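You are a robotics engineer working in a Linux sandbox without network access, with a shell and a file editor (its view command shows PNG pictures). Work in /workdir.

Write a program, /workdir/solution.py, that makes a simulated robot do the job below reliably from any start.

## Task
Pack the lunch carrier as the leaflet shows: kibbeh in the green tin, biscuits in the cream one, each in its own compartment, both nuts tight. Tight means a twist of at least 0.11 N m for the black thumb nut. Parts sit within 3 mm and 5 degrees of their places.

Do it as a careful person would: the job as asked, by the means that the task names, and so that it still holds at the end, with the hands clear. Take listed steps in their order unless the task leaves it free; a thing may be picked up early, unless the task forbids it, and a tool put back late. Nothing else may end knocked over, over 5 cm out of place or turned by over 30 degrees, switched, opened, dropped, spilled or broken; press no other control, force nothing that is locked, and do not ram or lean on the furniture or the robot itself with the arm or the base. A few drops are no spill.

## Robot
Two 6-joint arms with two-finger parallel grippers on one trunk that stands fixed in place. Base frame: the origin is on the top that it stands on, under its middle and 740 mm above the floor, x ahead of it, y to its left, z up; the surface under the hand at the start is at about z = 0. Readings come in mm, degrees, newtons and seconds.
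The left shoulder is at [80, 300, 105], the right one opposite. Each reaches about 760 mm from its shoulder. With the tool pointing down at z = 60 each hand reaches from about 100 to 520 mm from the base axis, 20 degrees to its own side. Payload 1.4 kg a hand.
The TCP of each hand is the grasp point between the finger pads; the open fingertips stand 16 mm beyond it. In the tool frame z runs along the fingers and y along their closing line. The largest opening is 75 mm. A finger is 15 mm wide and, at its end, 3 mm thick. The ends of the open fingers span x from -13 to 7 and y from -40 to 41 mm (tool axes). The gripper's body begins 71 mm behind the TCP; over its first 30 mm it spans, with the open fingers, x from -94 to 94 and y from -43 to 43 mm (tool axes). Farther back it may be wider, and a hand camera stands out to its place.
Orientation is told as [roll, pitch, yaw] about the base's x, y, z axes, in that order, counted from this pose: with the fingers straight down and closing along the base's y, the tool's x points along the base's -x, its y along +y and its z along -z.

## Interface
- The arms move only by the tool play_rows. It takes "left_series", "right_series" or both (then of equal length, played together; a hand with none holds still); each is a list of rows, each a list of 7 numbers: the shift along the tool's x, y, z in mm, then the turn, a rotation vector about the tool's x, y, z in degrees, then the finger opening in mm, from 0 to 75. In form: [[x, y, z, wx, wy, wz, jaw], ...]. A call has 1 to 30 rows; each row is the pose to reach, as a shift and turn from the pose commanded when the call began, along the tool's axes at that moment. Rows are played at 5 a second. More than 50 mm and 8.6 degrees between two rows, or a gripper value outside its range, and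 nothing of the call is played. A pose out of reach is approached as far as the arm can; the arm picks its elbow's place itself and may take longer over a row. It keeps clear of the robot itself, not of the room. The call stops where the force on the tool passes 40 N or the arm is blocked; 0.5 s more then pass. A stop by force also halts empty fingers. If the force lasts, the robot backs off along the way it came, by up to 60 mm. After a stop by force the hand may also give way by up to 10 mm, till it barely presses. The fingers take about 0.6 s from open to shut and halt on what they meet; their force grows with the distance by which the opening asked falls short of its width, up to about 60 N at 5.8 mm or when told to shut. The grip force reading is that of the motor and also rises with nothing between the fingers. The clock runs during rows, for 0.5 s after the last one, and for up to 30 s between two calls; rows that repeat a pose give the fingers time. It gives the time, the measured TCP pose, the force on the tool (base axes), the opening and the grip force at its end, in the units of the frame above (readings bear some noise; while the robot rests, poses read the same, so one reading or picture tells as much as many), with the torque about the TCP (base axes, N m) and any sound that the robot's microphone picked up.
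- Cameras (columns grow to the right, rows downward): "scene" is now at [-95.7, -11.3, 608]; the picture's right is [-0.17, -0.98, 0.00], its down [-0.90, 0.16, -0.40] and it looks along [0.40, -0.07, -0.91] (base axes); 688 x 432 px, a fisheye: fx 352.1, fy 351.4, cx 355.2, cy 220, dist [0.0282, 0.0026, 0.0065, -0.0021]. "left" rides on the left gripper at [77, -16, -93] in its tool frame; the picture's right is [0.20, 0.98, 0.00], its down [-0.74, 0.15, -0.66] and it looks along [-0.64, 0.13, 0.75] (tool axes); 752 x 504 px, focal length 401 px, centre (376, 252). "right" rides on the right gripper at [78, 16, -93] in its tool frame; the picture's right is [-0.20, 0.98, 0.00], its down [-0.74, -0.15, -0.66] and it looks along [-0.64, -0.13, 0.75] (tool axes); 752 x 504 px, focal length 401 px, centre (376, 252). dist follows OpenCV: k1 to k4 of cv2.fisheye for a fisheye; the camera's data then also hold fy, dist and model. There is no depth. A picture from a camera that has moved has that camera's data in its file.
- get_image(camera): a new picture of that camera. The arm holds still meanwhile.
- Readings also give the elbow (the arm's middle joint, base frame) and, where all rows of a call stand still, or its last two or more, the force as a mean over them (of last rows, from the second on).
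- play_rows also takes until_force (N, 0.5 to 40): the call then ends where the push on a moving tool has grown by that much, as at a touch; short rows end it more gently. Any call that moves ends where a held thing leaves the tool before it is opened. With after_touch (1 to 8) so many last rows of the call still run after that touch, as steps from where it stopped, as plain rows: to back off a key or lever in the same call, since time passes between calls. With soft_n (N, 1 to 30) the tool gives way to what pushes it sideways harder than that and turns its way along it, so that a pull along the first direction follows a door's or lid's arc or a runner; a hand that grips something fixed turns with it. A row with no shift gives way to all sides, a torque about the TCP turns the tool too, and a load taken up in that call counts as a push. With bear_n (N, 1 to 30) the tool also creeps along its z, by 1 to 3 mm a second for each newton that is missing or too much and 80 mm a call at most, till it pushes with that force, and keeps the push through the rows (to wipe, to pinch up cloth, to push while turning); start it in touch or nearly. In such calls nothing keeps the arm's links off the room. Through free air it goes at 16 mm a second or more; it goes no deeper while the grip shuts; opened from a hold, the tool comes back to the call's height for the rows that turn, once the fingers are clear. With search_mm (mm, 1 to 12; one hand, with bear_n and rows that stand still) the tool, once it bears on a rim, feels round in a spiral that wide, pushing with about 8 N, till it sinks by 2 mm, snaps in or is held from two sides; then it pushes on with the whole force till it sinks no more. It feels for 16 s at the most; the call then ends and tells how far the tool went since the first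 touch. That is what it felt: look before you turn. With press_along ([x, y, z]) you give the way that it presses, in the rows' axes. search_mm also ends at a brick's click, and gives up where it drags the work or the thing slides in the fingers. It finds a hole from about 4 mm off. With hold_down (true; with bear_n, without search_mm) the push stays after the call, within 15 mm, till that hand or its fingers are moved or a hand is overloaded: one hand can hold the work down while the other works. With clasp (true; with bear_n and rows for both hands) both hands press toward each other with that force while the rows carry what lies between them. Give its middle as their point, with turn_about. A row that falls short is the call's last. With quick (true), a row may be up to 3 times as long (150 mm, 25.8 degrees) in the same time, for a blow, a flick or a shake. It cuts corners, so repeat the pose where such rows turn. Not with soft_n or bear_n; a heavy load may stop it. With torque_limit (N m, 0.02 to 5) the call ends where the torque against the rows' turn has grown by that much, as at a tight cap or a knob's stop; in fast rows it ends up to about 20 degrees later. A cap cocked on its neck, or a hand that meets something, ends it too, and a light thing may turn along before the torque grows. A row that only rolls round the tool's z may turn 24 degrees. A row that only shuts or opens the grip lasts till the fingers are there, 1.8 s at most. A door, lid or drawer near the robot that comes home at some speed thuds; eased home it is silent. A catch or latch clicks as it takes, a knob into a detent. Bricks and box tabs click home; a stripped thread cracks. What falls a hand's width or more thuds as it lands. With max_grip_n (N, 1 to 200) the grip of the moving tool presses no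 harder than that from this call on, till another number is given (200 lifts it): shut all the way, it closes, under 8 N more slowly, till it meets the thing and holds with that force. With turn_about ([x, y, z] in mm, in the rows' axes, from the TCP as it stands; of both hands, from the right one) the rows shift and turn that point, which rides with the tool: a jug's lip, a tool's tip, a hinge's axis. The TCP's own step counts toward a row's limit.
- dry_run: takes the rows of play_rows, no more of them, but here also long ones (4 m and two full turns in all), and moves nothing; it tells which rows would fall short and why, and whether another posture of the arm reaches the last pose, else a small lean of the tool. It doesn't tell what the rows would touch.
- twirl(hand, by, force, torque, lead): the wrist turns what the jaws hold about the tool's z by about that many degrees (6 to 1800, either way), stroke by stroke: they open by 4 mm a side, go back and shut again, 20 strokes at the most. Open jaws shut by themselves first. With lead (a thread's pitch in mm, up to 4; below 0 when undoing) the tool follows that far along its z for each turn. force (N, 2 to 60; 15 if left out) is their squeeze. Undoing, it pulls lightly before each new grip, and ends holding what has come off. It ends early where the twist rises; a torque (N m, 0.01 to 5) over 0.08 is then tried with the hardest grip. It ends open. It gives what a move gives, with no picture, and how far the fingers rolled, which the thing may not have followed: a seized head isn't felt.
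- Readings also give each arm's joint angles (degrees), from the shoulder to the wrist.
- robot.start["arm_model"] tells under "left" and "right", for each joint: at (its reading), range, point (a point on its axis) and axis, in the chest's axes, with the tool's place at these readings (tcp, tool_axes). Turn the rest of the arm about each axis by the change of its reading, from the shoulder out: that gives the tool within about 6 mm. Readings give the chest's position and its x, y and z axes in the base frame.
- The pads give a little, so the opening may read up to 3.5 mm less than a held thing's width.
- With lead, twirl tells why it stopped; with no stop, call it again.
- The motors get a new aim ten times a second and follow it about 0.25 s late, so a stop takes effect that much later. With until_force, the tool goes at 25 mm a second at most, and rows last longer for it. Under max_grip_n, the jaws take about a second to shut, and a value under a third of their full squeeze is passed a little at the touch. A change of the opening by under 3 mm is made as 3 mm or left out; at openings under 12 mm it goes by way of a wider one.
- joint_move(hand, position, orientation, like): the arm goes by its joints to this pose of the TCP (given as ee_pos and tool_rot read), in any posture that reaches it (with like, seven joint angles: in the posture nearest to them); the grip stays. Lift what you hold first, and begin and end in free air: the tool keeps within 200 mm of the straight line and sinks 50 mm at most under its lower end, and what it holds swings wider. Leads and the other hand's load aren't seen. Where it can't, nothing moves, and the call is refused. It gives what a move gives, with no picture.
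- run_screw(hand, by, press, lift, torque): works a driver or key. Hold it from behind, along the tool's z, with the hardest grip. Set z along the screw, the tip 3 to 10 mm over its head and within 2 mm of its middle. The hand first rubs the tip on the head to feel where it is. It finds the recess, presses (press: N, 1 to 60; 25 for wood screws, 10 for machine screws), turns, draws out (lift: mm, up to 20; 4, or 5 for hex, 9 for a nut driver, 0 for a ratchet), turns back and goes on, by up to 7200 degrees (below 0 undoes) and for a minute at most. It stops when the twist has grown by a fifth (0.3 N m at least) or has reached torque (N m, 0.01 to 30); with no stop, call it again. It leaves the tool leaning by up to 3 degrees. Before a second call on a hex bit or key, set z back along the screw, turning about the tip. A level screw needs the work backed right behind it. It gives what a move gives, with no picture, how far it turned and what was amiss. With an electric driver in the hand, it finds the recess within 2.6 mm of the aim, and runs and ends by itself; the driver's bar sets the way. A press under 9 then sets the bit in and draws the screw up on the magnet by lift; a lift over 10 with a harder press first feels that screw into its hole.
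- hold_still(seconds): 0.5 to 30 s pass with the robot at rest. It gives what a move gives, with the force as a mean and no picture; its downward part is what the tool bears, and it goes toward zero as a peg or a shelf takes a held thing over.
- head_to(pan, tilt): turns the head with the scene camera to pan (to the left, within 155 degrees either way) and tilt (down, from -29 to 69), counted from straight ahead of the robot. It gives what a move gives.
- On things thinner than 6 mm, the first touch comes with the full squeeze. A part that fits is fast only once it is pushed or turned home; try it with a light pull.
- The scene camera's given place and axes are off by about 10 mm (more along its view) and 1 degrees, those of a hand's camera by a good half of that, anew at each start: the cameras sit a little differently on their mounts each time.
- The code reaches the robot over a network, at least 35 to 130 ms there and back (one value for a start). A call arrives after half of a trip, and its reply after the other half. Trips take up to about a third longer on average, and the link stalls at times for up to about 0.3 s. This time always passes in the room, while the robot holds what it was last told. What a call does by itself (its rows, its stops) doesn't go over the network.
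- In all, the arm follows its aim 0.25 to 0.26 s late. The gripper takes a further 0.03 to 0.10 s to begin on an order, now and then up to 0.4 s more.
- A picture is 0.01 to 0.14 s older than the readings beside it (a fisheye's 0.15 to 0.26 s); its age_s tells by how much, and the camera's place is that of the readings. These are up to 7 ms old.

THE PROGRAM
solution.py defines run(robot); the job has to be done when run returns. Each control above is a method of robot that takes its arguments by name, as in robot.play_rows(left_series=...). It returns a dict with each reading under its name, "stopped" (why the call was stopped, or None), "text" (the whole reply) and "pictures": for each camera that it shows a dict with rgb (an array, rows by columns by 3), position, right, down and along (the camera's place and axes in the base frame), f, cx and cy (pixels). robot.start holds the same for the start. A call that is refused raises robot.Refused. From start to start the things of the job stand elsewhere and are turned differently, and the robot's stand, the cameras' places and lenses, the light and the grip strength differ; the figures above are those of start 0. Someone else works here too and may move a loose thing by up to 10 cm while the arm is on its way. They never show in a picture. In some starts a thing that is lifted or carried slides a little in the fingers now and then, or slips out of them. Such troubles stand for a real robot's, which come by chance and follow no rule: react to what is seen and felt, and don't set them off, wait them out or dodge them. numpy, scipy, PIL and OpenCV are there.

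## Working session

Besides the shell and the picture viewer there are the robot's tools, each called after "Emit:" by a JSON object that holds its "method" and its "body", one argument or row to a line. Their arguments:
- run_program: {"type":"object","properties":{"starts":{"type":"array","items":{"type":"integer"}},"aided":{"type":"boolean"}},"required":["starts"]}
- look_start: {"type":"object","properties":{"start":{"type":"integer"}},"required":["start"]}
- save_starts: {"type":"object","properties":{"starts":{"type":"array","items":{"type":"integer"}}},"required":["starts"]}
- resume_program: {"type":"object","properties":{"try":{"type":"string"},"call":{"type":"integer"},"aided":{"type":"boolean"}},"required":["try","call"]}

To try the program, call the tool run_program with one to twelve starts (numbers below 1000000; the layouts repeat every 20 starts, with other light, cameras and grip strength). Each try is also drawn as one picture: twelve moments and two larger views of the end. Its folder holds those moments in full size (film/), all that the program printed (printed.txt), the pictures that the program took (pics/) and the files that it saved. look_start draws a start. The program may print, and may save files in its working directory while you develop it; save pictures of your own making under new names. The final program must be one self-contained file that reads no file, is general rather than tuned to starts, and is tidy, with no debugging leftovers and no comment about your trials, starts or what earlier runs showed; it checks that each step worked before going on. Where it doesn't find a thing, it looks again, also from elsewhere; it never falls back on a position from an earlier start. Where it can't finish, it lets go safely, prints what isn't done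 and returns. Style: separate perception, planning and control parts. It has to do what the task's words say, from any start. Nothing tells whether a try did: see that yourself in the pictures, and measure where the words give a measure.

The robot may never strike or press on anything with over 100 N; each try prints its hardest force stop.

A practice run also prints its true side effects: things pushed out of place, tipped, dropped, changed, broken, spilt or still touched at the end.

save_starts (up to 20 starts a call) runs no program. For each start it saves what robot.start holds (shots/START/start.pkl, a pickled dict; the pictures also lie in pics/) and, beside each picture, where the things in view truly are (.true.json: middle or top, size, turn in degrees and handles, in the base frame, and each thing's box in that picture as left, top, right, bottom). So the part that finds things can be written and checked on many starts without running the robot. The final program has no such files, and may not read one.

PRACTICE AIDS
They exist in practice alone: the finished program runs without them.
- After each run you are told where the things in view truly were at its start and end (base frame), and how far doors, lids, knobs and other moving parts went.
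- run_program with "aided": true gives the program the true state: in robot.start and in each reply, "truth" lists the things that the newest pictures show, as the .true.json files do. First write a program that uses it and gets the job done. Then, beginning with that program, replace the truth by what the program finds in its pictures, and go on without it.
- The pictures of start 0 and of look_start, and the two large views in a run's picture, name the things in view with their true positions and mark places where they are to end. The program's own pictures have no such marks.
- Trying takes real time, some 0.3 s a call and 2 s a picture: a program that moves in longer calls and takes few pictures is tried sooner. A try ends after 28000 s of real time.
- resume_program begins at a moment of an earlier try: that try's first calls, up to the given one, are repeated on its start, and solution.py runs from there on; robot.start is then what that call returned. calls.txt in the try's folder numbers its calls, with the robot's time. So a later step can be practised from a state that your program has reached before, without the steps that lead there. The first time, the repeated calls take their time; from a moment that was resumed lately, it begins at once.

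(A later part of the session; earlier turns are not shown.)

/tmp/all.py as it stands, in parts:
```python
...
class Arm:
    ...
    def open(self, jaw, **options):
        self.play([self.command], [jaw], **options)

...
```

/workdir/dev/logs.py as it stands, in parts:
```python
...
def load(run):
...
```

```bash
cd /workdir; cat mk.sh dev/tail.py dev/tq.sh dev/fits.py dev/relerr.py dev/sub.py; ls runs | tail -30; ls runs/035_start12
```

```text
#!/bin/bash
# usage: mk.sh [exp/file.py]  -> solution.py with the development tail;  mk.sh final -> without
if [ "$1" = final ]; then cat src/*.py > solution.py; else cat src/*.py dev/tail.py $1 > solution.py; fi
python -c "import ast;ast.parse(open('solution.py').read())"; python -m pyflakes solution.py 2>/dev/null | head

# ---------------- development only ----------------
import pickle, time, traceback, sys
np.set_printoptions(suppress=True, precision=1, linewidth=200)
class Logged:
    def __init__(s, robot):
        s._r = robot; s.start = robot.start; s.Refused = robot.Refused; s.log = [dict(call='start', kw={}, out=s._strip(robot.start))]; s.truth = robot.start.get('truth'); s.time = 0
    def _strip(s, o):
        o = dict(o); o.pop('text', None) if not o.get('stopped') else None
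        if o.get('pictures'): o['pictures'] = {k: {a: b for a, b in p.items() if a != 'rgb'} for k, p in o['pictures'].items()}
        return o
    def __getattr__(s, name):
        f = getattr(s._r, name)
        def call(**kw):
            try: o = f(**kw)
            except s._r.Refused as e:
                s.log.append(dict(call=name, kw=kw, refused=str(e))); trace('REFUSED', e); raise
            for p in (o.get('pictures') or {}).values(): p['call'] = len(s.log)
            s.log.append(dict(call=name, kw=kw, out=s._strip(o))); s.time = o.get('time_s', s.time)
            if o.get('truth'): s.truth = o['truth']
            odd = {k: v for k, v in o.items() if v and (k in ('stopped', 'heard') or 'reach' in k)}
            if odd: trace('!!', odd)
            return o
        return call
    def things(s, name):
        t = s.truth or []; t = t['things'] if isinstance(t, dict) else t
        return [x for x in t if name in x['name']]
TRACE = open('trace.txt', 'w'); FITS = []; T0 = time.time()
def trace(*a): print(len(R.log)-1, f'{R.time:.0f}s', *a, file=TRACE, flush=True)
import base64
TN = {'frame': 'frame', 'green tin': 'enamel', 'cream tin': 'enamel', 'lid': 'lid', 'handle': 'handle', 'kibbeh': 'kibbeh', 'biscuit': 'biscuit', 'nut': 'nut'}
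def versus(t):
    c = [x for x in R.things(TN[t.kind.name])]
    if not c: return f'{t.kind.name} {t.middle} t{tilt_of(t.pose):.0f}'
    x = min(c, key=lambda x: length(x['centre']-t.middle))
    return f"{t.kind.name} err{t.middle-x['centre']}" + ('' if t.kind.round else f" y{wrap(yaw_of(t.pose)-x['yaw'],180):.1f}") + f" t{tilt_of(t.pose):.1f}/{x['tilt']}"
_pinit = Picture.__init__
def _pi(self, shot, *a, **k): _pinit(self, shot, *a, **k); self.call = shot.get('call', 0)
Picture.__init__ = _pi
_fit = fit
def fit(picture, things, doubt, play=None, others=()):
    before = [t.pose for t in things]; r = _fit(picture, things, doubt, play, others); who = sys._getframe(1).f_code.co_name
    if isinstance(things[0].kind, Kind):
        hand = picture.distortion is None
        FITS.append(dict(call=picture.call, who=who, pose=picture.pose, tool=picture.blockers[0][1] if hand else None, gap=2*picture.blockers[0][0].solids[0].corners[:, 1].min() if hand else 0, kinds=[t.kind.name for t in things], before=before,
                         after=[t.pose for t in things], others=[(t.kind.name, t.pose) for t in others], doubt=doubt, play=play, match=r.match, evidence=r.evidence))
        if who == 'fit_swung': FITS[-1]['who'] = who = sys._getframe(2).f_code.co_name; who = FITS[-1]['who'] = sys._getframe(3).f_code.co_name if who == 'fit_loose' else who
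        if hand and who != 'observe' and (who != 'identify' or r.overall > .45): trace(f' fit{len(FITS)-1}', who, f'm{r.overall:.2f}', versus(things[0]), *([versus(things[-1])] if len(things) > 1 else []))
    return r
def traced(cls, name, after=None, before=None):
    f = getattr(cls, name)
    def g(self, *a, **k):
        if before: trace(name, before(self, *a, **k))
        try: r = f(self, *a, **k)
        except Exception as e:
            if not getattr(e, 'told', 0): trace('TROUBLE' if isinstance(e, Trouble) else 'ERROR', name, repr(e)[:300]); e.told = 1
            raise
        if after: trace(name, after(self, r, *a, **k))
        return r
    setattr(cls, name, g)
def snap(name):
    j = JOB[0]; car = j.scene.carrier
    SNAPS[len(R.log)-1] = dict(name=name, arms={s: dict(errors=a.calibration.errors, mount=a.calibration.mount, command=a.command, jaw=a.jaw, hold=a.hold) for s, a in j.crew.arms.items()}, head=j.lookout.head_error,
        loose=[(t.kind.name, t.pose, t.doubt) for t in j.scene.loose], held=j.scene.held and (j.scene.held.kind.name, j.scene.held.pose, None), clutter=j.scene.clutter,
        frame=car and car.frame.pose, seats=car and [(s.pose, s.thing is not None) for s in car.seats])
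    return name
SNAPS = {}; JOB = []
_jinit = Job.__init__
def _ji(self, robot): _jinit(self, robot); JOB.append(self)
Job.__init__ = _ji
traced(Lookout, 'take_stock', lambda s, r, p: '; '.join(versus(t) for t in s.scene.things))
traced(Lookout, 'search', None, lambda s, k: k.name)
traced(Adjustment, 'observe', lambda s, r, c, *a: f'{c.side} {r} {c.errors}')
traced(Packer, 'advance', None, lambda s, k: snap(k.name))
traced(Packer, 'choose', lambda s, r, t: f'{r.side} lean{180-tilt_of(r.thing.pose@r.grasp):.0f} cost{r.cost:.1f} at{r.thing.middle}')
traced(Packer, 'seat', None, lambda s, arm, seat, goal: f'{seat.pose[:3,3]} heading{yaw_of(goal@inverse(arm.hold)@pose_of(TOOL_DOWN)):.0f}')
traced(Packer, 'set_down', None, lambda s, arm: '')
traced(Arm, 'descend', lambda s, r, goal, *a: f'left {r:.1f} err{nudge_between(goal, s.pose)}')
traced(Arm, 'grip', lambda s, r, h: f'jaw{s.jaw} gap{s.gap} f{s.squeeze}')
traced(Fastener, 'measure', lambda s, r: f'h{r:.2f} off{(inverse(s.seat.thing.pose)@s.arm.pose@inverse(s.threading.grasp))[:3,3]} ' + ' '.join(f"{x['name'][:5]}{x['centre']}y{x['yaw']}" for n in ('nut', 'frame') for x in R.things(n) if n != 'nut' or length(x['centre']-s.seat.thing.middle) < 20))
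traced(Fastener, 'stroke', lambda s, r, yaws, torque: f"{r} {torque} M{R.log[-3]['out'][s.arm.side+'_moment']} F{R.log[-3]['out'][s.arm.side+'_force']}")
traced(Fastener, 'approach', lambda s, r: f'{s.arm.side} lean{180-tilt_of(s.threading.grasp):.0f} x{len(s.threading.yaws)} lags {s.lags[0]} {s.lags[1]}', lambda s: snap('fasten'))
def restore(job, text):
    S = pickle.loads(base64.b64decode(text)); KN = {k.name: k for k in KINDS}; sc = job.scene
    sc.clutter = S['clutter']; sc.loose = [Thing(KN[k], T, d) for k, T, d in S['loose']]; sc.held = S['held'] and Thing(KN[S['held'][0]], S['held'][1]); sc.carrier = Carrier(Thing(FRAME, S['frame']))
    for seat, (T, full) in zip(sc.carrier.seats, S['seats']): seat.pose = T; seat.thing = Thing(seat.kind, T) if full else None
    sc.carrier.loosen(); job.lookout.head_error = S['head']
    for s, a in job.crew.arms.items():
        x = S['arms'][s]; a.calibration.errors = x['errors']; a.calibration.mount = x['mount']; a.command = x['command']; a.jaw = x['jaw']; a.hold = x['hold']
traced(Carrier, 'accept', lambda s, r, seat, t: f'{r} {untwist(inverse(seat.pose)@s.local(t.pose))}')
traced(Lookout, 'search_carrier', None, lambda s, k: k.name)
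traced(Job, 'recover', None, lambda s, t: repr(t)[:150])
traced(Job, 'give_up', None, lambda s: '')
traced(Fastener, 'tighten', lambda s, r, *a: f'{r}')
_run = run
def run(robot):
    global R
    R = Logged(robot)
    try: (globals().get('experiment') or _run)(R)
    except Exception: trace(traceback.format_exc()[-900:]); print(traceback.format_exc()[-300:])
    finally:
        trace(f'END real {time.time()-T0:.0f}s cpu {time.process_time():.0f}s'); pickle.dump(R.log, open('log.pkl', 'wb')); pickle.dump((FITS, SNAPS), open('fits.pkl', 'wb'))
#!/bin/bash
# like tr.sh, but only the best of consecutive fits by the same caller on the same picture
/workdir/dev/tr.sh $1 $2 $3 300 | python -c "
import sys,re
W=int('${4:-150}'); prev=None
def out(p):
    if p: print(p[2][:W])
for l in sys.stdin:
    l=l.rstrip(); m=re.match(r'(\d+) fit\d+ (\w+) m([\d.]+) (\w+)',l)
    if m and m[2] in ('follow_held',):
        key=(m[1],m[2],m[4])
        if prev and prev[0]==key: prev=max(prev,(key,float(m[3]),l),key=lambda x:x[1])
        else: out(prev); prev=(key,float(m[3]),l)
    elif m and m[2]=='identify' and '${5:-}'=='': pass
    else: out(prev); prev=None; print(l[:W])
out(prev)"
# usage: fits.py RUN cols N.. (overlay of logged fits; Nb = before the fit; Nf = full picture)
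exec(open('/workdir/dev/dataset.py').read())
KN={k.name:k for k in KINDS}
def load_fits(run):
    return logs.load(run), *pickle.load(open(logs.rundir(run)+'/fits.pkl','rb'))
def revive(L,f,key='after'):
    p=list(L[f['call']]['out']['pictures'].values())[-1]; d=dict(p,rgb=logs.rgb(p))
    pic=Picture(d,f['pose']) if f['tool'] is None else Picture(dict(d,cx=d['cx']-.5,cy=d['cy']-.5),f['pose'],[(finger_shape(round(f['gap'])),f['tool'])])
    return pic,[Thing(KN[k],T) for k,T in zip(f['kinds'],f[key])],[Thing(KN[k],T) for k,T in f['others']]
if __name__=='__main__' and sys.argv[0].endswith('fits.py'):
    L,F,S=load_fits(sys.argv[1]); cols=int(sys.argv[2]); ims=[]; n=len(sys.argv)-3
    for a in sys.argv[3:]:
        f=F[int(a.rstrip('bf'))]; pic,th,ot=revive(L,f,'before' if 'b' in a else 'after')
        ims.append(overlay(pic,th,ot,crop='f' not in a,size=(1300/cols,min(1300/cols*.75,900/((n+cols-1)//cols)))))
    sheet(ims,cols,sys.argv[3:])
# error of held thing minus error of frame in the same picture, in axes (away from camera, left, up), per run and kind
exec(open('/workdir/dev/dataset.py').read())
import glob,collections
KN={k.name:k for k in KINDS}; TN={'frame':'frame','green tin':'enamel','cream tin':'enamel','lid':'lid','handle':'handle','nut':'nut'}
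kinds=sys.argv[2].split(',')
for d in sorted(glob.glob(f'/workdir/runs/{sys.argv[1]}*'),key=lambda d:int(d.split('start')[1])):
    L=pickle.load(open(d+'/log.pkl','rb')); F,S=pickle.load(open(d+'/fits.pkl','rb')); D=collections.defaultdict(list)
    for f in F:
        if f['who']=='measure' and f['others'] and f['others'][0][0] in kinds and f['tool'] is not None:
            tr=L[f['call']]['out']['truth']; tr=tr['things'] if isinstance(tr,dict) else tr
            def err(k,T):
                t=Thing(KN[k],T); c=[x for x in tr if TN[k] in x['name']]
                if not c: return np.full(4,np.nan)
                x=min(c,key=lambda x:length(x['centre']-t.middle)); return np.append(t.middle-x['centre'],wrap(yaw_of(T)-x['yaw'],180)*(not KN[k].round))
            k,T=f['others'][0]; eh=err(k,T); ef=err('frame',f['after'][0]); 
            if k=='nut':
                post=min((apply(f['after'][0],[e*78,0,0]) for e in ENDS),key=lambda p:length(p[:2]-T[:2,3]))
                ef[:3]+=np.cross(np.radians([0,0,ef[3]]),post-f['after'][0][:3,3]); ef[3]=0
            ray=T[:3,3]-f['pose'][:3,3]; A=about_z(bearing(ray)); r=eh-ef
            D[k,round(180-tilt_of(f['tool']),-1),round(tilt_of(pose_of(np.eye(3)))+np.degrees(np.arctan2(length(ray[:2]),-ray[2])),-1)].append([*(r[:3]@A),r[3],*(eh[:3]@A),*(ef[:3]@A)])
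    for k,v in D.items():
        v=np.array(v); m=np.nanmedian(v,0); print(d.split('start')[1],k,len(v),'rel',m[:4].round(1),'sd',np.nanstd(v,0)[:4].round(1),'held',m[4:7].round(1),'frame',m[7:].round(1))
def sub(p,*pairs):
    p='/workdir/'+p; s=open(p).read()
    for a,b in zip(pairs[::2],pairs[1::2]):
        assert s.count(a)==1,(p,s.count(a),a)
        s=s.replace(a,b)
    open(p,'w').write(s)
030_start14
030_start2
030_start6
030_start8
031_start0
031_start13
031_start14
031_start2
031_start6
031_start8
032_start7
033_start0
033_start13
033_start14
033_start2
033_start5
033_start8
034_start5
035_start1
035_start10
035_start11
035_start12
035_start15
035_start16
035_start17
035_start18
035_start19
035_start3
035_start4
035_start9
calls.txt
film
film.png
fits.pkl
log.pkl
pics
printed.txt
solution.py
trace.txt
```

```bash
cd /workdir; cat dev/tr.sh; grep -n "fasten\|approach" runs/035_start12/trace.txt | cut -c1-140 | head -40; dev/tq.sh 035_start12 1240 1400 170 | grep -v " fit" | head -90
```

```text
#!/bin/bash
# usage: tr.sh RUN from to
awk -v a=$2 -v b=$3 '$1>=a && $1<=b && $1+0==$1' /workdir/runs/$1/trace.txt | sed -E 's/ [0-9]+s / /; s/ +/ /g; s/\[ /[/g' | cut -c1-${4:-170}
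446:985 1386s approach fasten
453:1001 1411s approach left lean15 x11 lags [-0.4 -1.1  0.6  0.1  0.4 -0.2] [-0.4 -0.2  0.3 -0.   0.2 -0.1]
540:1146 1643s approach fasten
547:1162 1663s approach left lean15 x16 lags [-1.  -0.2  1.1  0.1  0.3 -0.1] [-1.5  0.4  0.3  0.2  0.1 -0. ]
628:1297 1926s approach fasten
635:1308 1939s TROUBLE approach Trouble('the fingers do not get round the nut')
638:1311 1944s approach fasten
645:1324 1958s TROUBLE approach Trouble('the fingers do not get round the nut')
648:1327 1963s approach fasten
655:1340 1978s TROUBLE approach Trouble('the fingers do not get round the nut')
658:1343 1983s approach fasten
668:1359 2004s approach fasten
675:1373 2022s approach left lean15 x11 lags [ 0.3 -0.3  4.3 -0.8 -0.2 -0.2] [ 0.9 -2.   5.3 -0.9 -0.8  0.1]
683:1383 2034s approach fasten
690:1399 2053s approach left lean15 x11 lags [-0.7 -0.6  0.2  0.1  0.3 -0.2] [ 0.4  0.1 -0.2  0.   0.   0.2]
743:1478 2160s approach fasten
750:1494 2180s approach left lean15 x11 lags [-0.3 -5.7 -0.7 -1.9  0.9 -1.4] [-4.5  7.6 -1.6  1.7  1.4 -0. ]
1240 grip jaw0 gap24.1 f58.1
1243 stroke False 0.07 M[-0.05, -0.38, 0.08] F[-5.0, 1.4, 0.9]
1245 measure h0.77 off[5.4 0.7 1.3] black[252.0, 157.0, 109.0]y95.0 lunch[308.0, 103.0, 56.0]y-44.0
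1247 grip jaw0 gap24.1 f58.0
1250 stroke False 0.07 M[-0.22, -0.22, -0.05] F[0.3, -1.7, 2.5]
1252 measure h0.41 off[5.4 -1.3 0.6] black[252.0, 157.0, 109.0]y-25.0 lunch[308.0, 103.0, 56.0]y-44.0
1254 grip jaw0 gap24.1 f58.1
1257 stroke False 0.07 M[-0.27, -0.32, -0.01] F[-0.6, 0.5, 4.0]
1259 measure h-0.05 off[6.1 0.3 -0. ] black[252.0, 159.0, 109.0]y-144.0 lunch[306.0, 104.0, 56.0]y-45.0
1261 grip jaw0 gap24.1 f58.6
1264 stroke False 0.07 M[0.02, -0.07, 0.07] F[-3.5, 3.0, 0.1]
1266 measure h-0.45 off[6.3 0.5 0. ] black[250.0, 159.0, 108.0]y99.0 lunch[306.0, 104.0, 56.0]y-45.0
1268 grip jaw0 gap24.3 f58.1
1271 stroke False 0.07 M[-0.09, -0.48, 0.04] F[-4.0, 2.4, 0.6]
1273 measure h-0.91 off[6.1 0.7 -0. ] black[250.0, 159.0, 108.0]y-14.0 lunch[306.0, 104.0, 56.0]y-45.0
1275 grip jaw0 gap24.7 f57.7
1278 stroke False 0.07 M[-0.19, -0.51, 0.05] F[-1.1, 1.3, 4.5]
1280 measure h-0.98 off[7.7 4.2 0.9] black[250.0, 160.0, 108.0]y-112.0 lunch[305.0, 105.0, 56.0]y-45.0
1282 grip jaw0 gap24.3 f57.4
1285 stroke False 0.07 M[-0.09, -0.28, 0.06] F[-4.5, 2.8, 0.3]
1287 measure h-2.51 off[4.6 -4. 0.8] black[247.0, 158.0, 108.0]y179.0 lunch[304.0, 105.0, 56.0]y-43.0
1289 grip jaw0 gap24.5 f58.2
1292 stroke False 0.07 M[-0.09, -0.47, 0.0] F[-5.3, 3.1, 0.7]
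1294 TROUBLE measure Astray('the carrier is not where it was')
1294 recover Astray('the carrier is not where it was')
1297 take_stock frame err[-1.1 0.1 0. ] y-12.9 t0.0/0; green tin err[-1.1 0. 0. ] y-12.9 t0.0/0; kibbeh [343.8 107.8 25. ] t0; kibbeh [314.6 72.5 25. ] t0; kibbeh [311.5 
1297 approach fasten
1300 measure h-1.72 off[-0.4 -5.8 25. ] lunch[314.0, 108.0, 56.0]y-31.0
1304 descend left 3.8 err[-0.4 0.5 3.8 -0.2 -0.3 -0.2]
1306 measure h-2.47 off[-1. -0.5 14.7] lunch[314.0, 108.0, 56.0]y-31.0
1308 descend left 11.7 err[-0.6 0.5 11.7 0. 0. -0.2]
1308 TROUBLE approach Trouble('the fingers do not get round the nut')
1308 recover Trouble('the fingers do not get round the nut')
1311 take_stock frame err[0. 0.5 0. ] y-14.6 t0.0/0; green tin err[0.1 0.4 0. ] y-14.6 t0.0/0; kibbeh [344.9 107.3 25. ] t0; kibbeh [314.6 72.9 25. ] t0; kibbeh [313.6 14
1311 approach fasten
1314 measure h-3.65 off[-3.5 2.4 26.4] black[247.0, 148.0, 107.0]y91.0 lunch[314.0, 108.0, 56.0]y-31.0
1319 descend left 4.9 err[-0.6 -0.6 4.9 -0.1 -0.3 0.1]
1321 measure h-3.40 off[-0.5 -1.3 15.3] lunch[314.0, 108.0, 56.0]y-31.0
1324 descend left 10.7 err[-1.8 0.6 10.7 0.1 0.2 -0.1]
1324 TROUBLE approach Trouble('the fingers do not get round the nut')
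1324 recover Trouble('the fingers do not get round the nut')
1327 take_stock frame err[0.6 0.3 0. ] y-13.2 t0.0/0; green tin err[0.7 0.3 0. ] y-13.2 t0.0/0; kibbeh [345.6 107.9 25. ] t0; kibbeh [316.1 72.8 25. ] t0; kibbeh [313.4 1
1327 approach fasten
1330 measure h-3.61 off[3.1 0.3 27.4] black[247.0, 148.0, 107.0]y91.0 lunch[314.0, 108.0, 56.0]y-31.0
1335 descend left 5.1 err[-1.5 0.8 5.1 0. -0.1 -0.1]
1337 measure h-4.37 off[-1.8 -0.7 16.3] black[247.0, 148.0, 107.0]y91.0 lunch[314.0, 108.0, 56.0]y-31.0
1340 descend left 11.9 err[-3.2 2. 11.9 0.2 0.4 -0.1]
1340 TROUBLE approach Trouble('the fingers do not get round the nut')
1340 recover Trouble('the fingers do not get round the nut')
1343 take_stock frame err[-0.1 0.2 0. ] y-11.6 t0.0/0; green tin err[-0. 0.2 0. ] y-11.6 t0.0/0; kibbeh [344.8 108.6 25. ] t0; kibbeh [316.4 72.7 25. ] t0; kibbeh [311.7 
1343 approach fasten
1346 measure h-5.05 off[-2.7 4.5 27. ] black[247.0, 147.0, 107.0]y91.0 lunch[314.0, 108.0, 56.0]y-31.0
1351 descend left 3.7 err[-2.5 0.8 3.7 -0.1 0.4 0.1]
1353 measure h-5.40 off[-2.9 -1.4 14.1] black[245.0, 149.0, 107.0]y91.0 lunch[313.0, 108.0, 57.0]y-31.0
1356 !! {'stopped': 'stopped in row 1 (left hand): the force on the tool passed its limit at 44 N (the readings are from after the stop); the commanded pose is now the me
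1356 TROUBLE descend Halt('stopped in row 1 (left hand): the force on the tool passed its limit at 44 N (the readings are from after the stop); the commanded pose is now 
1356 recover Halt('stopped in row 1 (left hand): the force on the tool passed its limit at 44 N (the readings are from after the stop); the commanded pose is now t
1359 take_stock frame err[0.5 0. 0. ] y-1.3 t0.0/0; green tin err[0.5 0. 0. ] y-1.3 t0.0/0; kibbeh [344.9 114. 25. ] t0; kibbeh [323.3 73.5 25. ] t0; kibbeh [306.4 140.4 
1359 approach fasten
1362 measure h-4.72 off[-3.7 2.3 20.5] black[247.0, 147.0, 107.0]y91.0 lunch[314.0, 108.0, 56.0]y-31.0
1365 descend left 0.5 err[0.6 -0.9 0.5 0. -0. 0.1]
1367 measure h-5.91 off[0.5 -0.3 11.4] black[247.0, 147.0, 107.0]y91.0 lunch[314.0, 108.0, 56.0]y-31.0
1371 descend left -1.1 err[-0.7 -0.6 -1.1 -0.2 0. -0.3]
1373 approach left lean15 x11 lags [0.3 -0.3 4.3 -0.8 -0.2 -0.2] [0.9 -2. 5.3 -0.9 -0.8 0.1]
1375 measure h-5.48 off[-1.6 0.3 -1.6] black[247.0, 147.0, 107.0]y91.0 lunch[314.0, 108.0, 56.0]y-31.0
1377 grip jaw0 gap24.3 f58.4
1378 !! {'stopped': 'stopped in row 7 (left hand): the torque grew by the amount asked; the commanded pose is now the measured one'}
1380 stroke True 0.07 M[0.09, 0.32, -0.04] F[0.5, 0.9, -0.6]
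1382 measure h-5.17 off[1.9 -3.7 4.3] black[247.0, 148.0, 107.0]y47.0 lunch[314.0, 108.0, 56.0]y-31.0
1383 approach fasten
1386 measure h0.07 off[0.8 -1.7 26.5] black[381.0, 68.0, 109.0]y-35.0 lunch[314.0, 108.0, 56.0]y-31.0
1391 descend left 1.1 err[-0. -0. 1.1 -0.1 -0.1 0.1]
1393 measure h0.10 off[-0.8 0.4 10.7] black[381.0, 68.0, 109.0]y-35.0 lunch[314.0, 108.0, 56.0]y-31.0
1397 descend left 0.6 err[0.1 -0.9 0.6 -0.1 -0.1 -0. ]
1399 approach left lean15 x11 lags [-0.7 -0.6 0.2 0.1 0.3 -0.2] [0.4 0.1 -0.2 0. 0. 0.2]
```

```bash
cd /workdir; dev/tq.sh 035_start12 1399 1600 150 | grep -v " fit\|grip"; echo; grep -n "approach fasten" runs/035_start18/trace.txt runs/035_start19/trace.txt
```

```text
1399 approach left lean15 x11 lags [-0.7 -0.6 0.2 0.1 0.3 -0.2] [0.4 0.1 -0.2 0. 0. 0.2]
1401 measure h0.22 off[-0.5 -0.1 -0. ] black[381.0, 68.0, 109.0]y-35.0 lunch[314.0, 108.0, 56.0]y-31.0
1405 stroke False 0.07 M[-0.01, -0.06, 0.04] F[-2.5, 1.6, -0.8]
1407 measure h0.07 off[0.5 2.1 -0.3] black[381.0, 68.0, 109.0]y-116.0 lunch[314.0, 108.0, 56.0]y-31.0
1412 stroke False 0.07 M[0.03, 0.06, 0.08] F[-3.4, -0.3, 0.3]
1414 measure h0.00 off[-0.3 0.3 -0. ] black[381.0, 67.0, 108.0]y164.0 lunch[315.0, 108.0, 56.0]y-31.0
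1418 stroke False 0.07 M[0.04, -0.07, 0.03] F[-0.9, -0.9, 0.8]
1420 measure h-0.30 off[1.1 1.2 1. ] black[381.0, 67.0, 108.0]y85.0 lunch[315.0, 108.0, 56.0]y-32.0
1425 stroke False 0.07 M[0.17, 0.32, 0.06] F[4.9, -3.3, 1.5]
1427 measure h-0.40 off[-1. -0.2 -1.2] black[382.0, 68.0, 108.0]y4.0 lunch[315.0, 108.0, 56.0]y-31.0
1431 stroke False 0.07 M[0.01, 0.31, 0.09] F[2.0, -2.2, 1.1]
1433 measure h-0.40 off[-1.9 0.9 1.8] black[382.0, 67.0, 108.0]y-75.0 lunch[316.0, 108.0, 56.0]y-31.0
1436 !! {'stopped': 'stopped in row 4 (left hand): the torque grew by the amount asked; the commanded pose is now the measured one'}
1438 stroke True 0.07 M[0.13, 0.04, -0.04] F[-0.7, 0.0, 0.2]
1440 measure h-0.47 off[-1.5 0.4 -0.4] black[383.0, 68.0, 108.0]y-96.0 lunch[316.0, 108.0, 56.0]y-31.0
1442 measure h-0.48 off[-1.4 0.4 -0.4] black[383.0, 68.0, 108.0]y-96.0 lunch[316.0, 108.0, 56.0]y-31.0
1447 stroke False 0.17 M[-0.21, -0.13, 0.12] F[-4.1, 3.0, 0.4]
1449 measure h-0.61 off[-1.1 -1. 0.4] black[383.0, 67.0, 108.0]y-117.0 lunch[316.0, 108.0, 56.0]y-31.0
1454 stroke False 0.17 M[0.1, 0.09, 0.11] F[3.3, -2.3, 4.4]
1456 measure h-0.48 off[-3.1 0.3 -0.8] black[383.0, 67.0, 107.0]y-137.0 lunch[317.0, 108.0, 56.0]y-31.0
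1461 stroke False 0.17 M[0.23, 0.04, 0.18] F[4.4, -4.1, 4.1]
1463 measure h-0.38 off[-2. 0.1 -0.3] black[383.0, 67.0, 107.0]y-154.0 lunch[317.0, 108.0, 56.0]y-31.0
1466 !! {'stopped': 'stopped in row 5 (left hand): the torque grew by the amount asked; the commanded pose is now the measured one'}
1468 stroke True 0.17 M[-0.23, 0.0, 0.02] F[0.4, 1.5, 1.4]
1470 measure h-0.45 off[-2.4 -1.1 -0.4] black[384.0, 67.0, 107.0]y-165.0 lunch[317.0, 108.0, 56.0]y-32.0
1473 !! {'stopped': 'stopped in row 3 (left hand): the torque grew by the amount asked; the commanded pose is now the measured one'}
1475 stroke True 0.17 M[-0.14, -0.04, -0.08] F[-1.6, 2.0, -0.4]
1477 measure h-0.42 off[-3.1 0.8 -0.4] black[384.0, 67.0, 107.0]y-167.0 lunch[318.0, 108.0, 56.0]y-32.0
1478 tighten False
1478 approach fasten
1481 measure h-6.97 off[-2.1 -0.3 27.4] black[251.0, 149.0, 107.0]y47.0 lunch[318.0, 108.0, 56.0]y-32.0
1486 descend left 1.0 err[-0.1 -0.6 1. -0. 0. -0. ]
1488 measure h-7.54 off[0.2 -0.6 11.5] black[251.0, 149.0, 107.0]y47.0 lunch[318.0, 108.0, 56.0]y-32.0
1492 descend left 0.2 err[-0.1 -0.1 0.2 0. -0.2 -0.2]
1494 approach left lean15 x11 lags [-0.3 -5.7 -0.7 -1.9 0.9 -1.4] [-4.5 7.6 -1.6 1.7 1.4 -0. ]
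1496 measure h-7.45 off[10.6 -10.3 1.8] black[251.0, 149.0, 107.0]y47.0 lunch[318.0, 108.0, 56.0]y-32.0
1499 !! {'stopped': 'stopped in row 3 (left hand): the torque grew by the amount asked; the commanded pose is now the measured one'}
1501 stroke True 0.17 M[-0.24, 0.06, 0.06] F[1.6, 0.4, -1.0]
1503 measure h-7.39 off[-4.2 0.4 -1.3] black[251.0, 150.0, 107.0]y47.0 lunch[318.0, 109.0, 56.0]y-32.0
1506 !! {'stopped': 'stopped in row 2 (left hand): the torque grew by the amount asked; the commanded pose is now the measured one'}
1508 stroke True 0.17 M[-0.14, 0.12, -0.09] F[1.2, -0.6, 0.1]
1510 measure h-8.04 off[0.5 0.3 0.6] black[251.0, 150.0, 107.0]y48.0 lunch[318.0, 109.0, 56.0]y-31.0
1511 tighten True
1512 END real 5745s cpu 615s

runs/035_start18/trace.txt:615:1171 1436s approach fasten
runs/035_start18/trace.txt:705:1313 1661s approach fasten
runs/035_start18/trace.txt:792:1461 1926s approach fasten
runs/035_start18/trace.txt:852:1553 2049s approach fasten
runs/035_start19/trace.txt:574:1068 1673s approach fasten
runs/035_start19/trace.txt:620:1147 1810s approach fasten
runs/035_start19/trace.txt:703:1288 2071s approach fasten
runs/035_start19/trace.txt:754:1376 2231s approach fasten
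runs/035_start19/trace.txt:800:1441 2317s approach fasten
runs/035_start19/trace.txt:837:1499 2394s approach fasten
```

```bash
cd /workdir; dev/tq.sh 035_start18 1400 1700 130 | grep -v " fit\|grip\|descend" | sed -E 's/off\[[^]]*\]//; s/stopped in row ([0-9]+) .*: the torque.*/T\1/' | cut -c1-110 | tail -62
```

```text
1409 stroke False 0.07 M[-0.11, -0.39, 0.07] F[-4.0, 1.9, -0.4]
1411 measure h0.73  black[271.0, 150.0, 109.0]y-76.0 lunch[346.0, 128.0, 56.0]y163.0
1416 stroke False 0.07 M[0.0, -0.27, 0.01] F[-3.3, 0.1, 0.0]
1418 measure h0.38  black[271.0, 151.0, 109.0]y164.0 lunch[346.0, 128.0, 56.0]y163.0
1423 stroke False 0.07 M[0.11, -0.35, 0.01] F[-5.0, 0.3, 0.2]
1425 measure h-0.12  black[270.0, 151.0, 109.0]y44.0 lunch[345.0, 128.0, 56.0]y163.0
1430 stroke False 0.07 M[-0.04, -0.24, 0.08] F[-4.0, 1.7, 0.7]
1432 measure h-0.14  black[270.0, 151.0, 108.0]y-76.0 lunch[344.0, 128.0, 56.0]y163.0
1437 stroke False 0.07 M[-0.09, -0.26, 0.01] F[-1.8, 1.2, 0.6]
1439 measure h-0.42  black[270.0, 152.0, 108.0]y164.0 lunch[344.0, 128.0, 56.0]y163.0
1444 stroke False 0.07 M[0.1, -0.41, 0.03] F[-4.4, 1.2, 0.4]
1446 measure h-0.90  black[269.0, 153.0, 108.0]y44.0 lunch[343.0, 129.0, 56.0]y162.0
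1451 stroke False 0.07 M[0.07, -0.48, 0.02] F[-4.9, 0.7, 0.5]
1453 measure h-1.14  black[269.0, 153.0, 107.0]y-76.0 lunch[343.0, 129.0, 56.0]y162.0
1456 !! {'stopped': 'T9
1458 stroke True 0.07 M[-0.12, -0.14, -0.05] F[-0.7, 0.3, 0.2]
1460 measure h-1.26  black[268.0, 152.0, 107.0]y-140.0 lunch[343.0, 129.0, 56.0]y163.0
1461 approach fasten
1464 measure h-0.07  black[417.0, 106.0, 109.0]y-117.0 lunch[342.0, 129.0, 56.0]y163.0
1470 measure h0.23  black[417.0, 106.0, 109.0]y-117.0 lunch[342.0, 129.0, 56.0]y163.0
1476 approach left lean15 x11 lags [-1.3 -0.1 -1.5 0.1 -0.1 -0.8] [-0.8 -0.4 -0.1 0.1 0. -0.2]
1478 measure h0.50  black[417.0, 106.0, 109.0]y-117.0 lunch[342.0, 129.0, 56.0]y163.0
1483 stroke False 0.07 M[0.02, 0.18, 0.08] F[1.8, -2.1, 4.4]
1485 measure h0.26  black[417.0, 106.0, 109.0]y161.0 lunch[343.0, 129.0, 56.0]y163.0
1489 stroke False 0.07 M[-0.03, 0.42, 0.03] F[0.0, 0.6, 4.2]
1491 measure h0.04  black[417.0, 106.0, 108.0]y81.0 lunch[343.0, 129.0, 56.0]y163.0
1496 stroke False 0.07 M[-0.02, 0.2, 0.06] F[-2.1, 0.9, -0.7]
1498 measure h0.17  black[418.0, 106.0, 108.0]y3.0 lunch[343.0, 129.0, 56.0]y163.0
1503 stroke False 0.07 M[0.04, 0.3, 0.07] F[-2.3, 0.5, 1.2]
1505 measure h-0.10  black[418.0, 106.0, 108.0]y-78.0 lunch[343.0, 129.0, 56.0]y163.0
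1509 stroke False 0.07 M[-0.18, 0.17, 0.08] F[-2.6, 2.3, -0.6]
1511 measure h-0.20  black[418.0, 107.0, 108.0]y-157.0 lunch[343.0, 129.0, 56.0]y163.0
1513 !! {'stopped': 'T10
1515 stroke True 0.07 M[0.0, 0.07, 0.01] F[-3.9, 1.5, -0.1]
1517 measure h-0.36  black[418.0, 107.0, 108.0]y133.0 lunch[343.0, 129.0, 56.0]y163.0
1519 measure h-0.37  black[418.0, 107.0, 108.0]y133.0 lunch[343.0, 129.0, 56.0]y163.0
1524 stroke False 0.17 M[-0.02, 0.06, 0.06] F[2.5, -1.1, 4.5]
1526 measure h-0.40  black[418.0, 106.0, 108.0]y112.0 lunch[344.0, 129.0, 56.0]y163.0
1530 stroke False 0.17 M[0.23, 0.11, 0.14] F[3.6, -3.6, 7.0]
1532 measure h-0.41  black[418.0, 106.0, 108.0]y92.0 lunch[344.0, 129.0, 56.0]y163.0
1537 stroke False 0.17 M[-0.26, 0.06, 0.06] F[-0.4, 0.9, -0.5]
1539 measure h-0.51  black[419.0, 106.0, 107.0]y71.0 lunch[344.0, 129.0, 56.0]y163.0
1541 !! {'stopped': 'T7
1543 stroke True 0.17 M[-0.06, -0.05, -0.04] F[-1.7, 2.4, -0.1]
1545 measure h-0.55  black[419.0, 105.0, 107.0]y54.0 lunch[345.0, 129.0, 56.0]y162.0
1548 !! {'stopped': 'T3
1550 stroke True 0.17 M[-0.25, -0.18, -0.02] F[-2.6, 1.5, 0.3]
1552 measure h-0.44  black[419.0, 106.0, 107.0]y50.0 lunch[345.0, 129.0, 56.0]y162.0
1553 tighten False
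1553 approach fasten
1556 measure h-1.01  black[270.0, 153.0, 107.0]y-141.0 lunch[345.0, 129.0, 56.0]y162.0
1562 measure h-1.01  black[270.0, 153.0, 107.0]y-141.0 lunch[345.0, 129.0, 56.0]y162.0
1569 approach left lean15 x16 lags [0.5 1. -0.4 0.1 -0.1 -0.6] [0.5 1.7 0.3 0.2 -0.2 -0.4]
1571 measure h-1.21  black[270.0, 153.0, 107.0]y-141.0 lunch[345.0, 129.0, 56.0]y162.0
1573 !! {'stopped': 'T3
1575 stroke True 0.17 M[-0.04, -0.03, -0.15] F[-0.5, 1.3, 1.2]
1577 measure h-1.29  black[271.0, 153.0, 107.0]y-141.0 lunch[345.0, 129.0, 56.0]y162.0
1579 !! {'stopped': 'T3
1581 stroke True 0.17 M[0.18, 0.25, -0.15] F[0.5, 0.0, 0.2]
1583 measure h-1.24  black[271.0, 154.0, 107.0]y-140.0 lunch[345.0, 130.0, 56.0]y162.0
1584 tighten True
1585 END real 5213s cpu 423s
```

```bash
cd /workdir; dev/tq.sh 035_start19 1250 1700 150 | grep -v " fit\|grip\|descend" | sed -E 's/stopped in row ([0-9]+) .*: the torque.*/T\1/' | cut -c1-130 | tail -100
```

```text
1250 stroke False 0.07 M[-0.09, -0.04, 0.07] F[-2.7, 3.1, -0.4]
1252 measure h0.72 off[4.9 1.7 0.9] black[298.0, 88.0, 109.0]y124.0 lunch[293.0, 10.0, 56.0]y-93.0
1257 stroke False 0.07 M[-0.08, 0.0, 0.0] F[-2.6, 2.5, 1.0]
1259 measure h0.43 off[3.7 2.8 0.2] black[298.0, 88.0, 109.0]y4.0 lunch[293.0, 10.0, 56.0]y-93.0
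1264 stroke False 0.07 M[-0.17, 0.02, 0.0] F[-1.3, 4.0, -0.2]
1266 measure h0.01 off[4.2 3.1 -0.9] black[297.0, 89.0, 108.0]y-114.0 lunch[293.0, 11.0, 56.0]y-93.0
1271 stroke False 0.07 M[-0.09, -0.1, 0.07] F[1.7, -0.5, 0.8]
1273 measure h-0.18 off[5.1 1.7 0.6] black[298.0, 89.0, 108.0]y130.0 lunch[294.0, 12.0, 56.0]y-93.0
1278 stroke False 0.07 M[-0.15, -0.27, 0.0] F[-3.1, 3.9, -0.1]
1280 measure h-0.40 off[5.3 0.9 0.8] black[298.0, 89.0, 108.0]y26.0 lunch[294.0, 12.0, 56.0]y-93.0
1283 !! {'stopped': 'T8
1285 stroke True 0.07 M[-0.11, 0.11, -0.03] F[0.1, 0.7, -0.5]
1287 measure h-0.57 off[5.3 1.4 -0.1] black[298.0, 90.0, 108.0]y-29.0 lunch[294.0, 12.0, 56.0]y-93.0
1288 approach fasten
1292 measure h3.26 off[7.2 -3.3 23.3] black[289.0, -66.0, 110.0]y-40.0 lunch[294.0, 12.0, 56.0]y-93.0
1298 measure h3.17 off[-0.3 -1.2 9.5] black[289.0, -66.0, 110.0]y-40.0 lunch[294.0, 12.0, 56.0]y-93.0
1304 approach right lean15 x16 lags [0.4 -0.4 2.3 0.2 -0.1 -0.4] [0.7 0.3 0.6 0.3 0.1 -0.2]
1306 measure h3.23 off[-0.1 -1.5 1.8] black[289.0, -66.0, 110.0]y-40.0 lunch[294.0, 12.0, 56.0]y-93.0
1311 stroke False 0.07 M[-0.32, 0.03, 0.07] F[-2.2, -1.3, -4.4]
1313 measure h3.96 off[-2.8 -0.5 -1.1] black[287.0, -67.0, 110.0]y-161.0 lunch[293.0, 11.0, 56.0]y-95.0
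1318 stroke False 0.07 M[-0.06, 0.04, 0.02] F[-1.0, -3.1, -2.7]
1320 measure h4.24 off[-2. -1.6 -1.5] black[286.0, -69.0, 110.0]y79.0 lunch[294.0, 9.0, 56.0]y-96.0
1325 stroke False 0.07 M[0.07, -0.15, 0.08] F[-2.1, -2.9, -0.4]
1327 measure h4.85 off[-3.2 -2. -0.6] black[285.0, -70.0, 110.0]y-41.0 lunch[293.0, 8.0, 56.0]y-96.0
1332 stroke False 0.07 M[0.37, -0.11, 0.05] F[-2.0, -3.8, 0.0]
1334 measure h5.35 off[-6.7 -2.5 0.6] black[284.0, -71.0, 109.0]y-162.0 lunch[293.0, 6.0, 56.0]y-97.0
1339 stroke False 0.07 M[0.21, -0.1, 0.04] F[-2.3, -4.5, 0.0]
1341 measure h5.47 off[-4.8 -1.8 -0.6] black[284.0, -73.0, 109.0]y78.0 lunch[293.0, 5.0, 56.0]y-96.0
1346 stroke False 0.07 M[0.31, 0.02, 0.05] F[-0.9, -6.3, 0.6]
1348 measure h5.35 off[-10.9 -4.3 1.3] black[280.0, -75.0, 109.0]y-37.0 lunch[291.0, 2.0, 56.0]y-98.0
1353 stroke False 0.07 M[0.33, 0.09, 0.07] F[0.5, -2.8, 3.3]
1355 measure h4.82 off[-3. -2.1 -1. ] black[283.0, -77.0, 108.0]y-79.0 lunch[291.0, 1.0, 56.0]y-96.0
1360 stroke False 0.07 M[0.23, -0.19, 0.04] F[-2.5, -6.4, -0.7]
1362 measure h4.74 off[-13.1 1.3 1.4] black[281.0, -79.0, 108.0]y-170.0 lunch[291.0, -1.0, 56.0]y-97.0
1367 stroke False 0.07 M[0.25, 0.03, 0.12] F[-1.4, -8.3, 1.4]
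1369 measure h6.03 off[-25.1 20.2 5. ] black[279.0, -85.0, 108.0]y156.0 lunch[284.0, -7.0, 56.0]y-94.0
1372 REFUSED row 1 steps farther than a row can; nothing moved
1372 TROUBLE stroke Halt('row 1 steps farther than a row can; nothing moved')
1372 recover Halt('row 1 steps farther than a row can; nothing moved')
1376 take_stock frame err[-2.1 0.7 -0. ] y-0.2 t0.0/0; green tin err[-2.1 0.6 -0. ] y-1.2 t0.0/0; kibbeh [303.1 -35.3 25. ] t0; ki
1376 approach fasten
1379 measure h5.53 off[4.9 -3.9 26.4] black[276.0, -87.0, 108.0]y-154.0 lunch[284.0, -9.0, 56.0]y-96.0
1386 measure h6.33 off[-0.2 -0.5 9.6] black[276.0, -87.0, 108.0]y-154.0 lunch[284.0, -9.0, 56.0]y-96.0
1392 approach right lean15 x16 lags [0.8 1.6 -1.4 0.1 -0.1 -0.3] [-0.4 1.7 -0.8 0.4 0.2 -0. ]
1394 measure h6.82 off[-0.5 0.2 -1. ] black[276.0, -87.0, 108.0]y-154.0 lunch[284.0, -9.0, 56.0]y-96.0
1398 stroke False 0.07 M[-0.21, 0.25, 0.05] F[-0.5, 0.3, 0.9]
1400 measure h7.03 off[-0.5 -1.9 -0.9] black[276.0, -87.0, 108.0]y86.0 lunch[284.0, -9.0, 56.0]y-96.0
1405 stroke False 0.07 M[-0.29, 0.19, 0.05] F[0.1, -1.3, -0.2]
1407 measure h7.86 off[-0.1 -1. -0.2] black[276.0, -87.0, 108.0]y-35.0 lunch[284.0, -9.0, 56.0]y-96.0
1409 !! {'stopped': 'T9
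1411 stroke True 0.07 M[0.08, 0.05, -0.1] F[0.5, 0.7, 1.7]
1413 measure h7.56 off[-3.6 -0. -0.4] black[275.0, -87.0, 107.0]y-103.0 lunch[284.0, -9.0, 56.0]y-96.0
1416 !! {'stopped': 'T2
1418 stroke True 0.07 M[-0.11, 0.29, -0.02] F[0.8, 0.2, 0.3]
1420 measure h7.30 off[-0.2 -0.2 0.6] black[275.0, -87.0, 107.0]y-106.0 lunch[284.0, -9.0, 56.0]y-96.0
1422 !! {'stopped': 'T2
1424 stroke True 0.07 M[-0.1, 0.3, -0.1] F[-0.4, -0.5, 0.0]
1426 measure h7.03 off[-0.5 1.1 0.1] black[275.0, -87.0, 107.0]y-109.0 lunch[284.0, -10.0, 56.0]y-96.0
1428 measure h6.64 off[-0.5 1.1 0.5] black[275.0, -87.0, 107.0]y-109.0 lunch[284.0, -10.0, 56.0]y-96.0
1430 !! {'stopped': 'T3
1432 stroke True 0.17 M[-0.04, -0.09, -0.02] F[-0.5, 0.1, 0.0]
1434 measure h6.62 off[-0.9 0.1 -0.8] black[275.0, -87.0, 107.0]y-114.0 lunch[284.0, -10.0, 56.0]y-96.0
1436 !! {'stopped': 'T3
1438 stroke True 0.17 M[-0.09, 0.11, -0.08] F[0.0, 0.2, 0.1]
1440 measure h5.89 off[-0.3 0.2 1. ] black[275.0, -87.0, 107.0]y-117.0 lunch[283.0, -10.0, 56.0]y-96.0
1441 tighten False
1441 approach fasten
1445 measure h-0.14 off[-1. -3.6 26.2] black[292.0, 68.0, 108.0]y-32.0 lunch[283.0, -10.0, 56.0]y-96.0
1452 measure h-0.27 off[0.2 -0.9 8.7] black[292.0, 68.0, 108.0]y-32.0 lunch[283.0, -10.0, 56.0]y-96.0
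1457 approach left lean15 x16 lags [-1.4 -0.9 -0.6 0. 0.3 -0.1] [-0.9 -0.9 -1.3 -0.1 0.3 0.4]
1459 measure h-0.16 off[0. -0.2 0.4] black[292.0, 68.0, 108.0]y-32.0 lunch[283.0, -10.0, 56.0]y-96.0
1463 stroke False 0.17 M[-0.17, 0.08, 0.06] F[2.0, -0.7, 1.8]
1465 measure h-0.26 off[1.4 -0.1 0. ] black[292.0, 68.0, 108.0]y-52.0 lunch[283.0, -9.0, 56.0]y-96.0
1470 stroke False 0.17 M[-0.39, -0.06, 0.05] F[0.3, -0.1, -0.1]
1472 measure h-0.33 off[-0.1 -0.6 0.1] black[293.0, 68.0, 108.0]y-73.0 lunch[284.0, -9.0, 56.0]y-97.0
1476 stroke False 0.17 M[-0.28, -0.08, 0.14] F[-2.2, 3.2, 0.5]
1478 measure h-0.27 off[0.6 -0.3 0.4] black[293.0, 68.0, 107.0]y-92.0 lunch[284.0, -9.0, 56.0]y-97.0
1482 stroke False 0.17 M[-0.2, 0.11, 0.14] F[-1.3, 1.2, -0.4]
1484 measure h-0.49 off[-0.3 -2. 0. ] black[293.0, 68.0, 107.0]y-113.0 lunch[284.0, -9.0, 56.0]y-97.0
1487 !! {'stopped': 'T6
1489 stroke True 0.17 M[0.1, 0.05, -0.06] F[0.4, 0.3, -0.1]
1491 measure h-0.39 off[1.3 -2.3 0.1] black[294.0, 69.0, 107.0]y-127.0 lunch[284.0, -9.0, 56.0]y-97.0
1494 !! {'stopped': 'T3
1496 stroke True 0.17 M[0.24, 0.18, -0.05] F[1.3, 0.0, 0.8]
1498 measure h-0.50 off[1. -2.1 0.1] black[295.0, 69.0, 107.0]y-130.0 lunch[284.0, -9.0, 56.0]y-98.0
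1499 tighten False
1499 approach fasten
1503 measure h5.21 off[3.6 -2.3 26.5] black[273.0, -86.0, 107.0]y-119.0 lunch[284.0, -9.0, 56.0]y-98.0
1510 measure h5.84 off[0.6 -1.1 9.6] black[273.0, -86.0, 107.0]y-119.0 lunch[284.0, -9.0, 56.0]y-98.0
1516 approach right lean15 x16 lags [0.5 1.5 -0.8 -0. -0.2 -0.6] [-0.6 1.7 -0.9 -0.1 -0. 0. ]
1518 measure h4.87 off[-0.1 1.3 0.8] black[273.0, -86.0, 107.0]y-119.0 lunch[284.0, -9.0, 56.0]y-98.0
1521 !! {'stopped': 'T3
1523 stroke True 0.17 M[-0.04, 0.0, -0.06] F[-0.3, 0.6, -0.3]
1525 measure h3.90 off[-0.3 2.3 0.8] black[272.0, -86.0, 107.0]y-121.0 lunch[284.0, -9.0, 56.0]y-99.0
1528 !! {'stopped': 'T3
1530 stroke True 0.17 M[-0.04, -0.02, -0.1] F[-2.3, -0.4, 0.2]
1532 measure h3.32 off[1.4 2.2 0.9] black[271.0, -85.0, 107.0]y-122.0 lunch[286.0, -8.0, 56.0]y-101.0
1533 tighten True
1534 END real 5864s cpu 756s
```

```bash
cd /workdir; cat dev/grips.py; dev/tq.sh 035_start4 505 570 150 | grep -v " fit.*identify" | head -40; python - <<'E'
import pickle
L=pickle.load(open('runs/035_start4/log.pkl','rb'))
for i in range(535,558):
    e=L[i]; kw=e['kw']; o=e['out']
    s=[k for k in kw if 'series' in k]
    if s:
        side=s[0].split('_')[0]
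        print(i,side,kw[s[0]][-1][-1],kw.get('max_grip_n'),o[side+'_finger_gap'],o[side+'_finger_force'],o[side+'_force'],o.get('heard'),o[side+'_ee_pos'])
E
```

```text
import sys,glob,pickle
for d in sorted(sum([glob.glob(f'/workdir/runs/{r}*') for r in sys.argv[1:]],[])):
    L=pickle.load(open(d+'/log.pkl','rb')); seq=[]; print(d[-11:])
    for i,l in enumerate(L):
        if l['call']!='play_rows' or 'out' not in l: continue
        k=[k for k in l['kw'] if 'series' in k][0]; s=k[:-7]; rows=l['kw'][k]; j=rows[-1][6]; o=l['out']
        still=max(abs(v) for v in rows[-1][:6])<1e-6
        if still and 28<j<36: seq.append(f"{j}:{o[s+'_finger_gap']}/{o[s+'_finger_force']}"+('!' if o['stopped'] else '')); first=i
        elif seq and not still and 28<j<36: seq.append(f"[{o[s+'_finger_gap']}/{o[s+'_finger_force']}]") if sum('[' in q for q in seq)<2 else None
        elif seq and not still: print(' ',first,s[0],' '.join(seq)); seq=[]
520 descend left 0.7 err[-0.4 0.4 0.7 0.2 0.2 0.2]
524 fit339 measure m0.74 frame err[1.1 1.1 0.5] y-0.9 t0.5/0 biscuit err[-2.2 4.1 0.5] t0.8/0
524 accept True [0. 0. -0.3 -0.4 0.4 -0.1]
525 advance biscuit
525 choose right lean24 cost4.4 at[424.8 -78.3 17.9]
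529 choose right lean24 cost3.9 at[423.1 -77.2 22.2]
532 fit359 follow m0.54 biscuit err[-0.1 -2.5 0.1] t1.0/0
543 descend left 0.4 err[-0.2 0.1 0.4 0.2 0. -0.2]
553 !! {'heard': 'crash'}
561 grip jaw30.5 gap31.1 f0.1
562 TROUBLE advance Trouble('the fingers missed the biscuit')
562 recover Trouble('the fingers missed the biscuit')
565 take_stock lid err[0.5 -3.4 -1.7] t7.5/7; handle err[-1.4 -2.3 0.5] y-0.4 t0.4/0; biscuit err[-1.7 -2.8 -2.8] t0.1/0; biscuit err[269.9 88.5 0.1] 
565 advance biscuit
565 choose right lean24 cost4.3 at[423.9 -78.5 21.1]
568 TROUBLE advance Trouble('the biscuit is not where it was')
568 recover Trouble('the biscuit is not where it was')
570 take_stock lid err[0.5 -3.4 -1.7] t7.5/7; handle err[-1.4 -2.3 0.5] y-0.4 t0.4/0; biscuit err[-1.7 -2.8 -2.8] t0.1/0; nut err[-2.6 -0.9 2.6] t0.4/
570 advance biscuit
570 choose right lean24 cost4.9 at[152.3 -169.8 18.2]
535 right 46.0 None 45.6 0.0 [1.4, 0.3, 1.1] None [420.9, -71.9, 58.9]
536 right 46.0 None 45.6 0.2 [-1.6, 0.3, 1.4] None [421.1, -72.2, 55.6]
537 right 46.0 None 45.6 0.0 [-0.6, 0.5, 1.5] None [420.8, -71.7, 53.4]
538 right 46.0 None 45.6 0.1 [-0.1, -0.1, 1.2] None [421.2, -71.6, 49.9]
539 right 46.0 None 45.6 0.1 [0.6, -0.2, 0.4] None [420.6, -71.9, 46.1]
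540 right 46.0 None 45.6 0.1 [0.0, -0.6, 0.5] None [421.3, -71.6, 44.7]
541 right 46.0 None 45.6 0.1 [-3.6, -3.2, -0.3] None [421.2, -71.8, 40.4]
542 right 46.0 None 45.6 0.1 [0.4, 0.2, 1.3] None [421.6, -72.1, 39.1]
543 right 46.0 None 45.6 0.0 [-0.4, 0.3, -0.3] None [421.0, -71.8, 36.1]
544 right 38.5 200.0 38.6 0.1 [-2.2, -1.2, 0.2] None [420.8, -71.4, 35.6]
545 right 34.5 None 34.7 0.1 [1.0, 1.1, 0.1] None [420.6, -72.2, 34.6]
546 right 38.5 200.0 38.6 0.0 [-1.4, -0.6, -0.2] None [421.5, -72.2, 35.3]
547 right 34.0 None 33.6 0.0 [-0.6, -0.5, -0.4] None [421.5, -72.1, 35.4]
548 right 38.5 200.0 38.6 0.1 [-0.2, -0.3, 0.5] None [421.3, -72.0, 35.2]
549 right 33.5 None 33.6 0.1 [-0.4, -0.5, -0.5] None [421.3, -71.9, 35.2]
550 right 38.5 200.0 38.6 0.2 [-0.3, -0.3, -0.3] None [421.3, -71.8, 35.3]
551 right 33.0 None 32.8 1.4 [0.2, 0.1, -1.0] None [421.2, -71.8, 35.3]
552 right 38.5 200.0 38.9 0.0 [1.0, 1.0, 0.9] None [421.0, -72.2, 34.8]
553 right 32.5 None 31.9 0.0 [0.3, 0.1, -0.4] crash [421.0, -71.9, 35.0]
554 right 38.5 200.0 38.1 0.1 [-0.1, 0.3, -0.1] None [421.0, -71.9, 35.0]
555 right 32.0 None 31.9 0.0 [-0.6, -0.9, 0.8] None [421.0, -71.8, 35.0]
556 right 38.5 200.0 38.1 0.0 [-0.4, -0.4, -0.3] None [421.1, -71.6, 35.0]
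557 right 31.5 None 31.9 0.1 [1.5, 0.3, 1.3] None [420.9, -72.7, 34.6]
```

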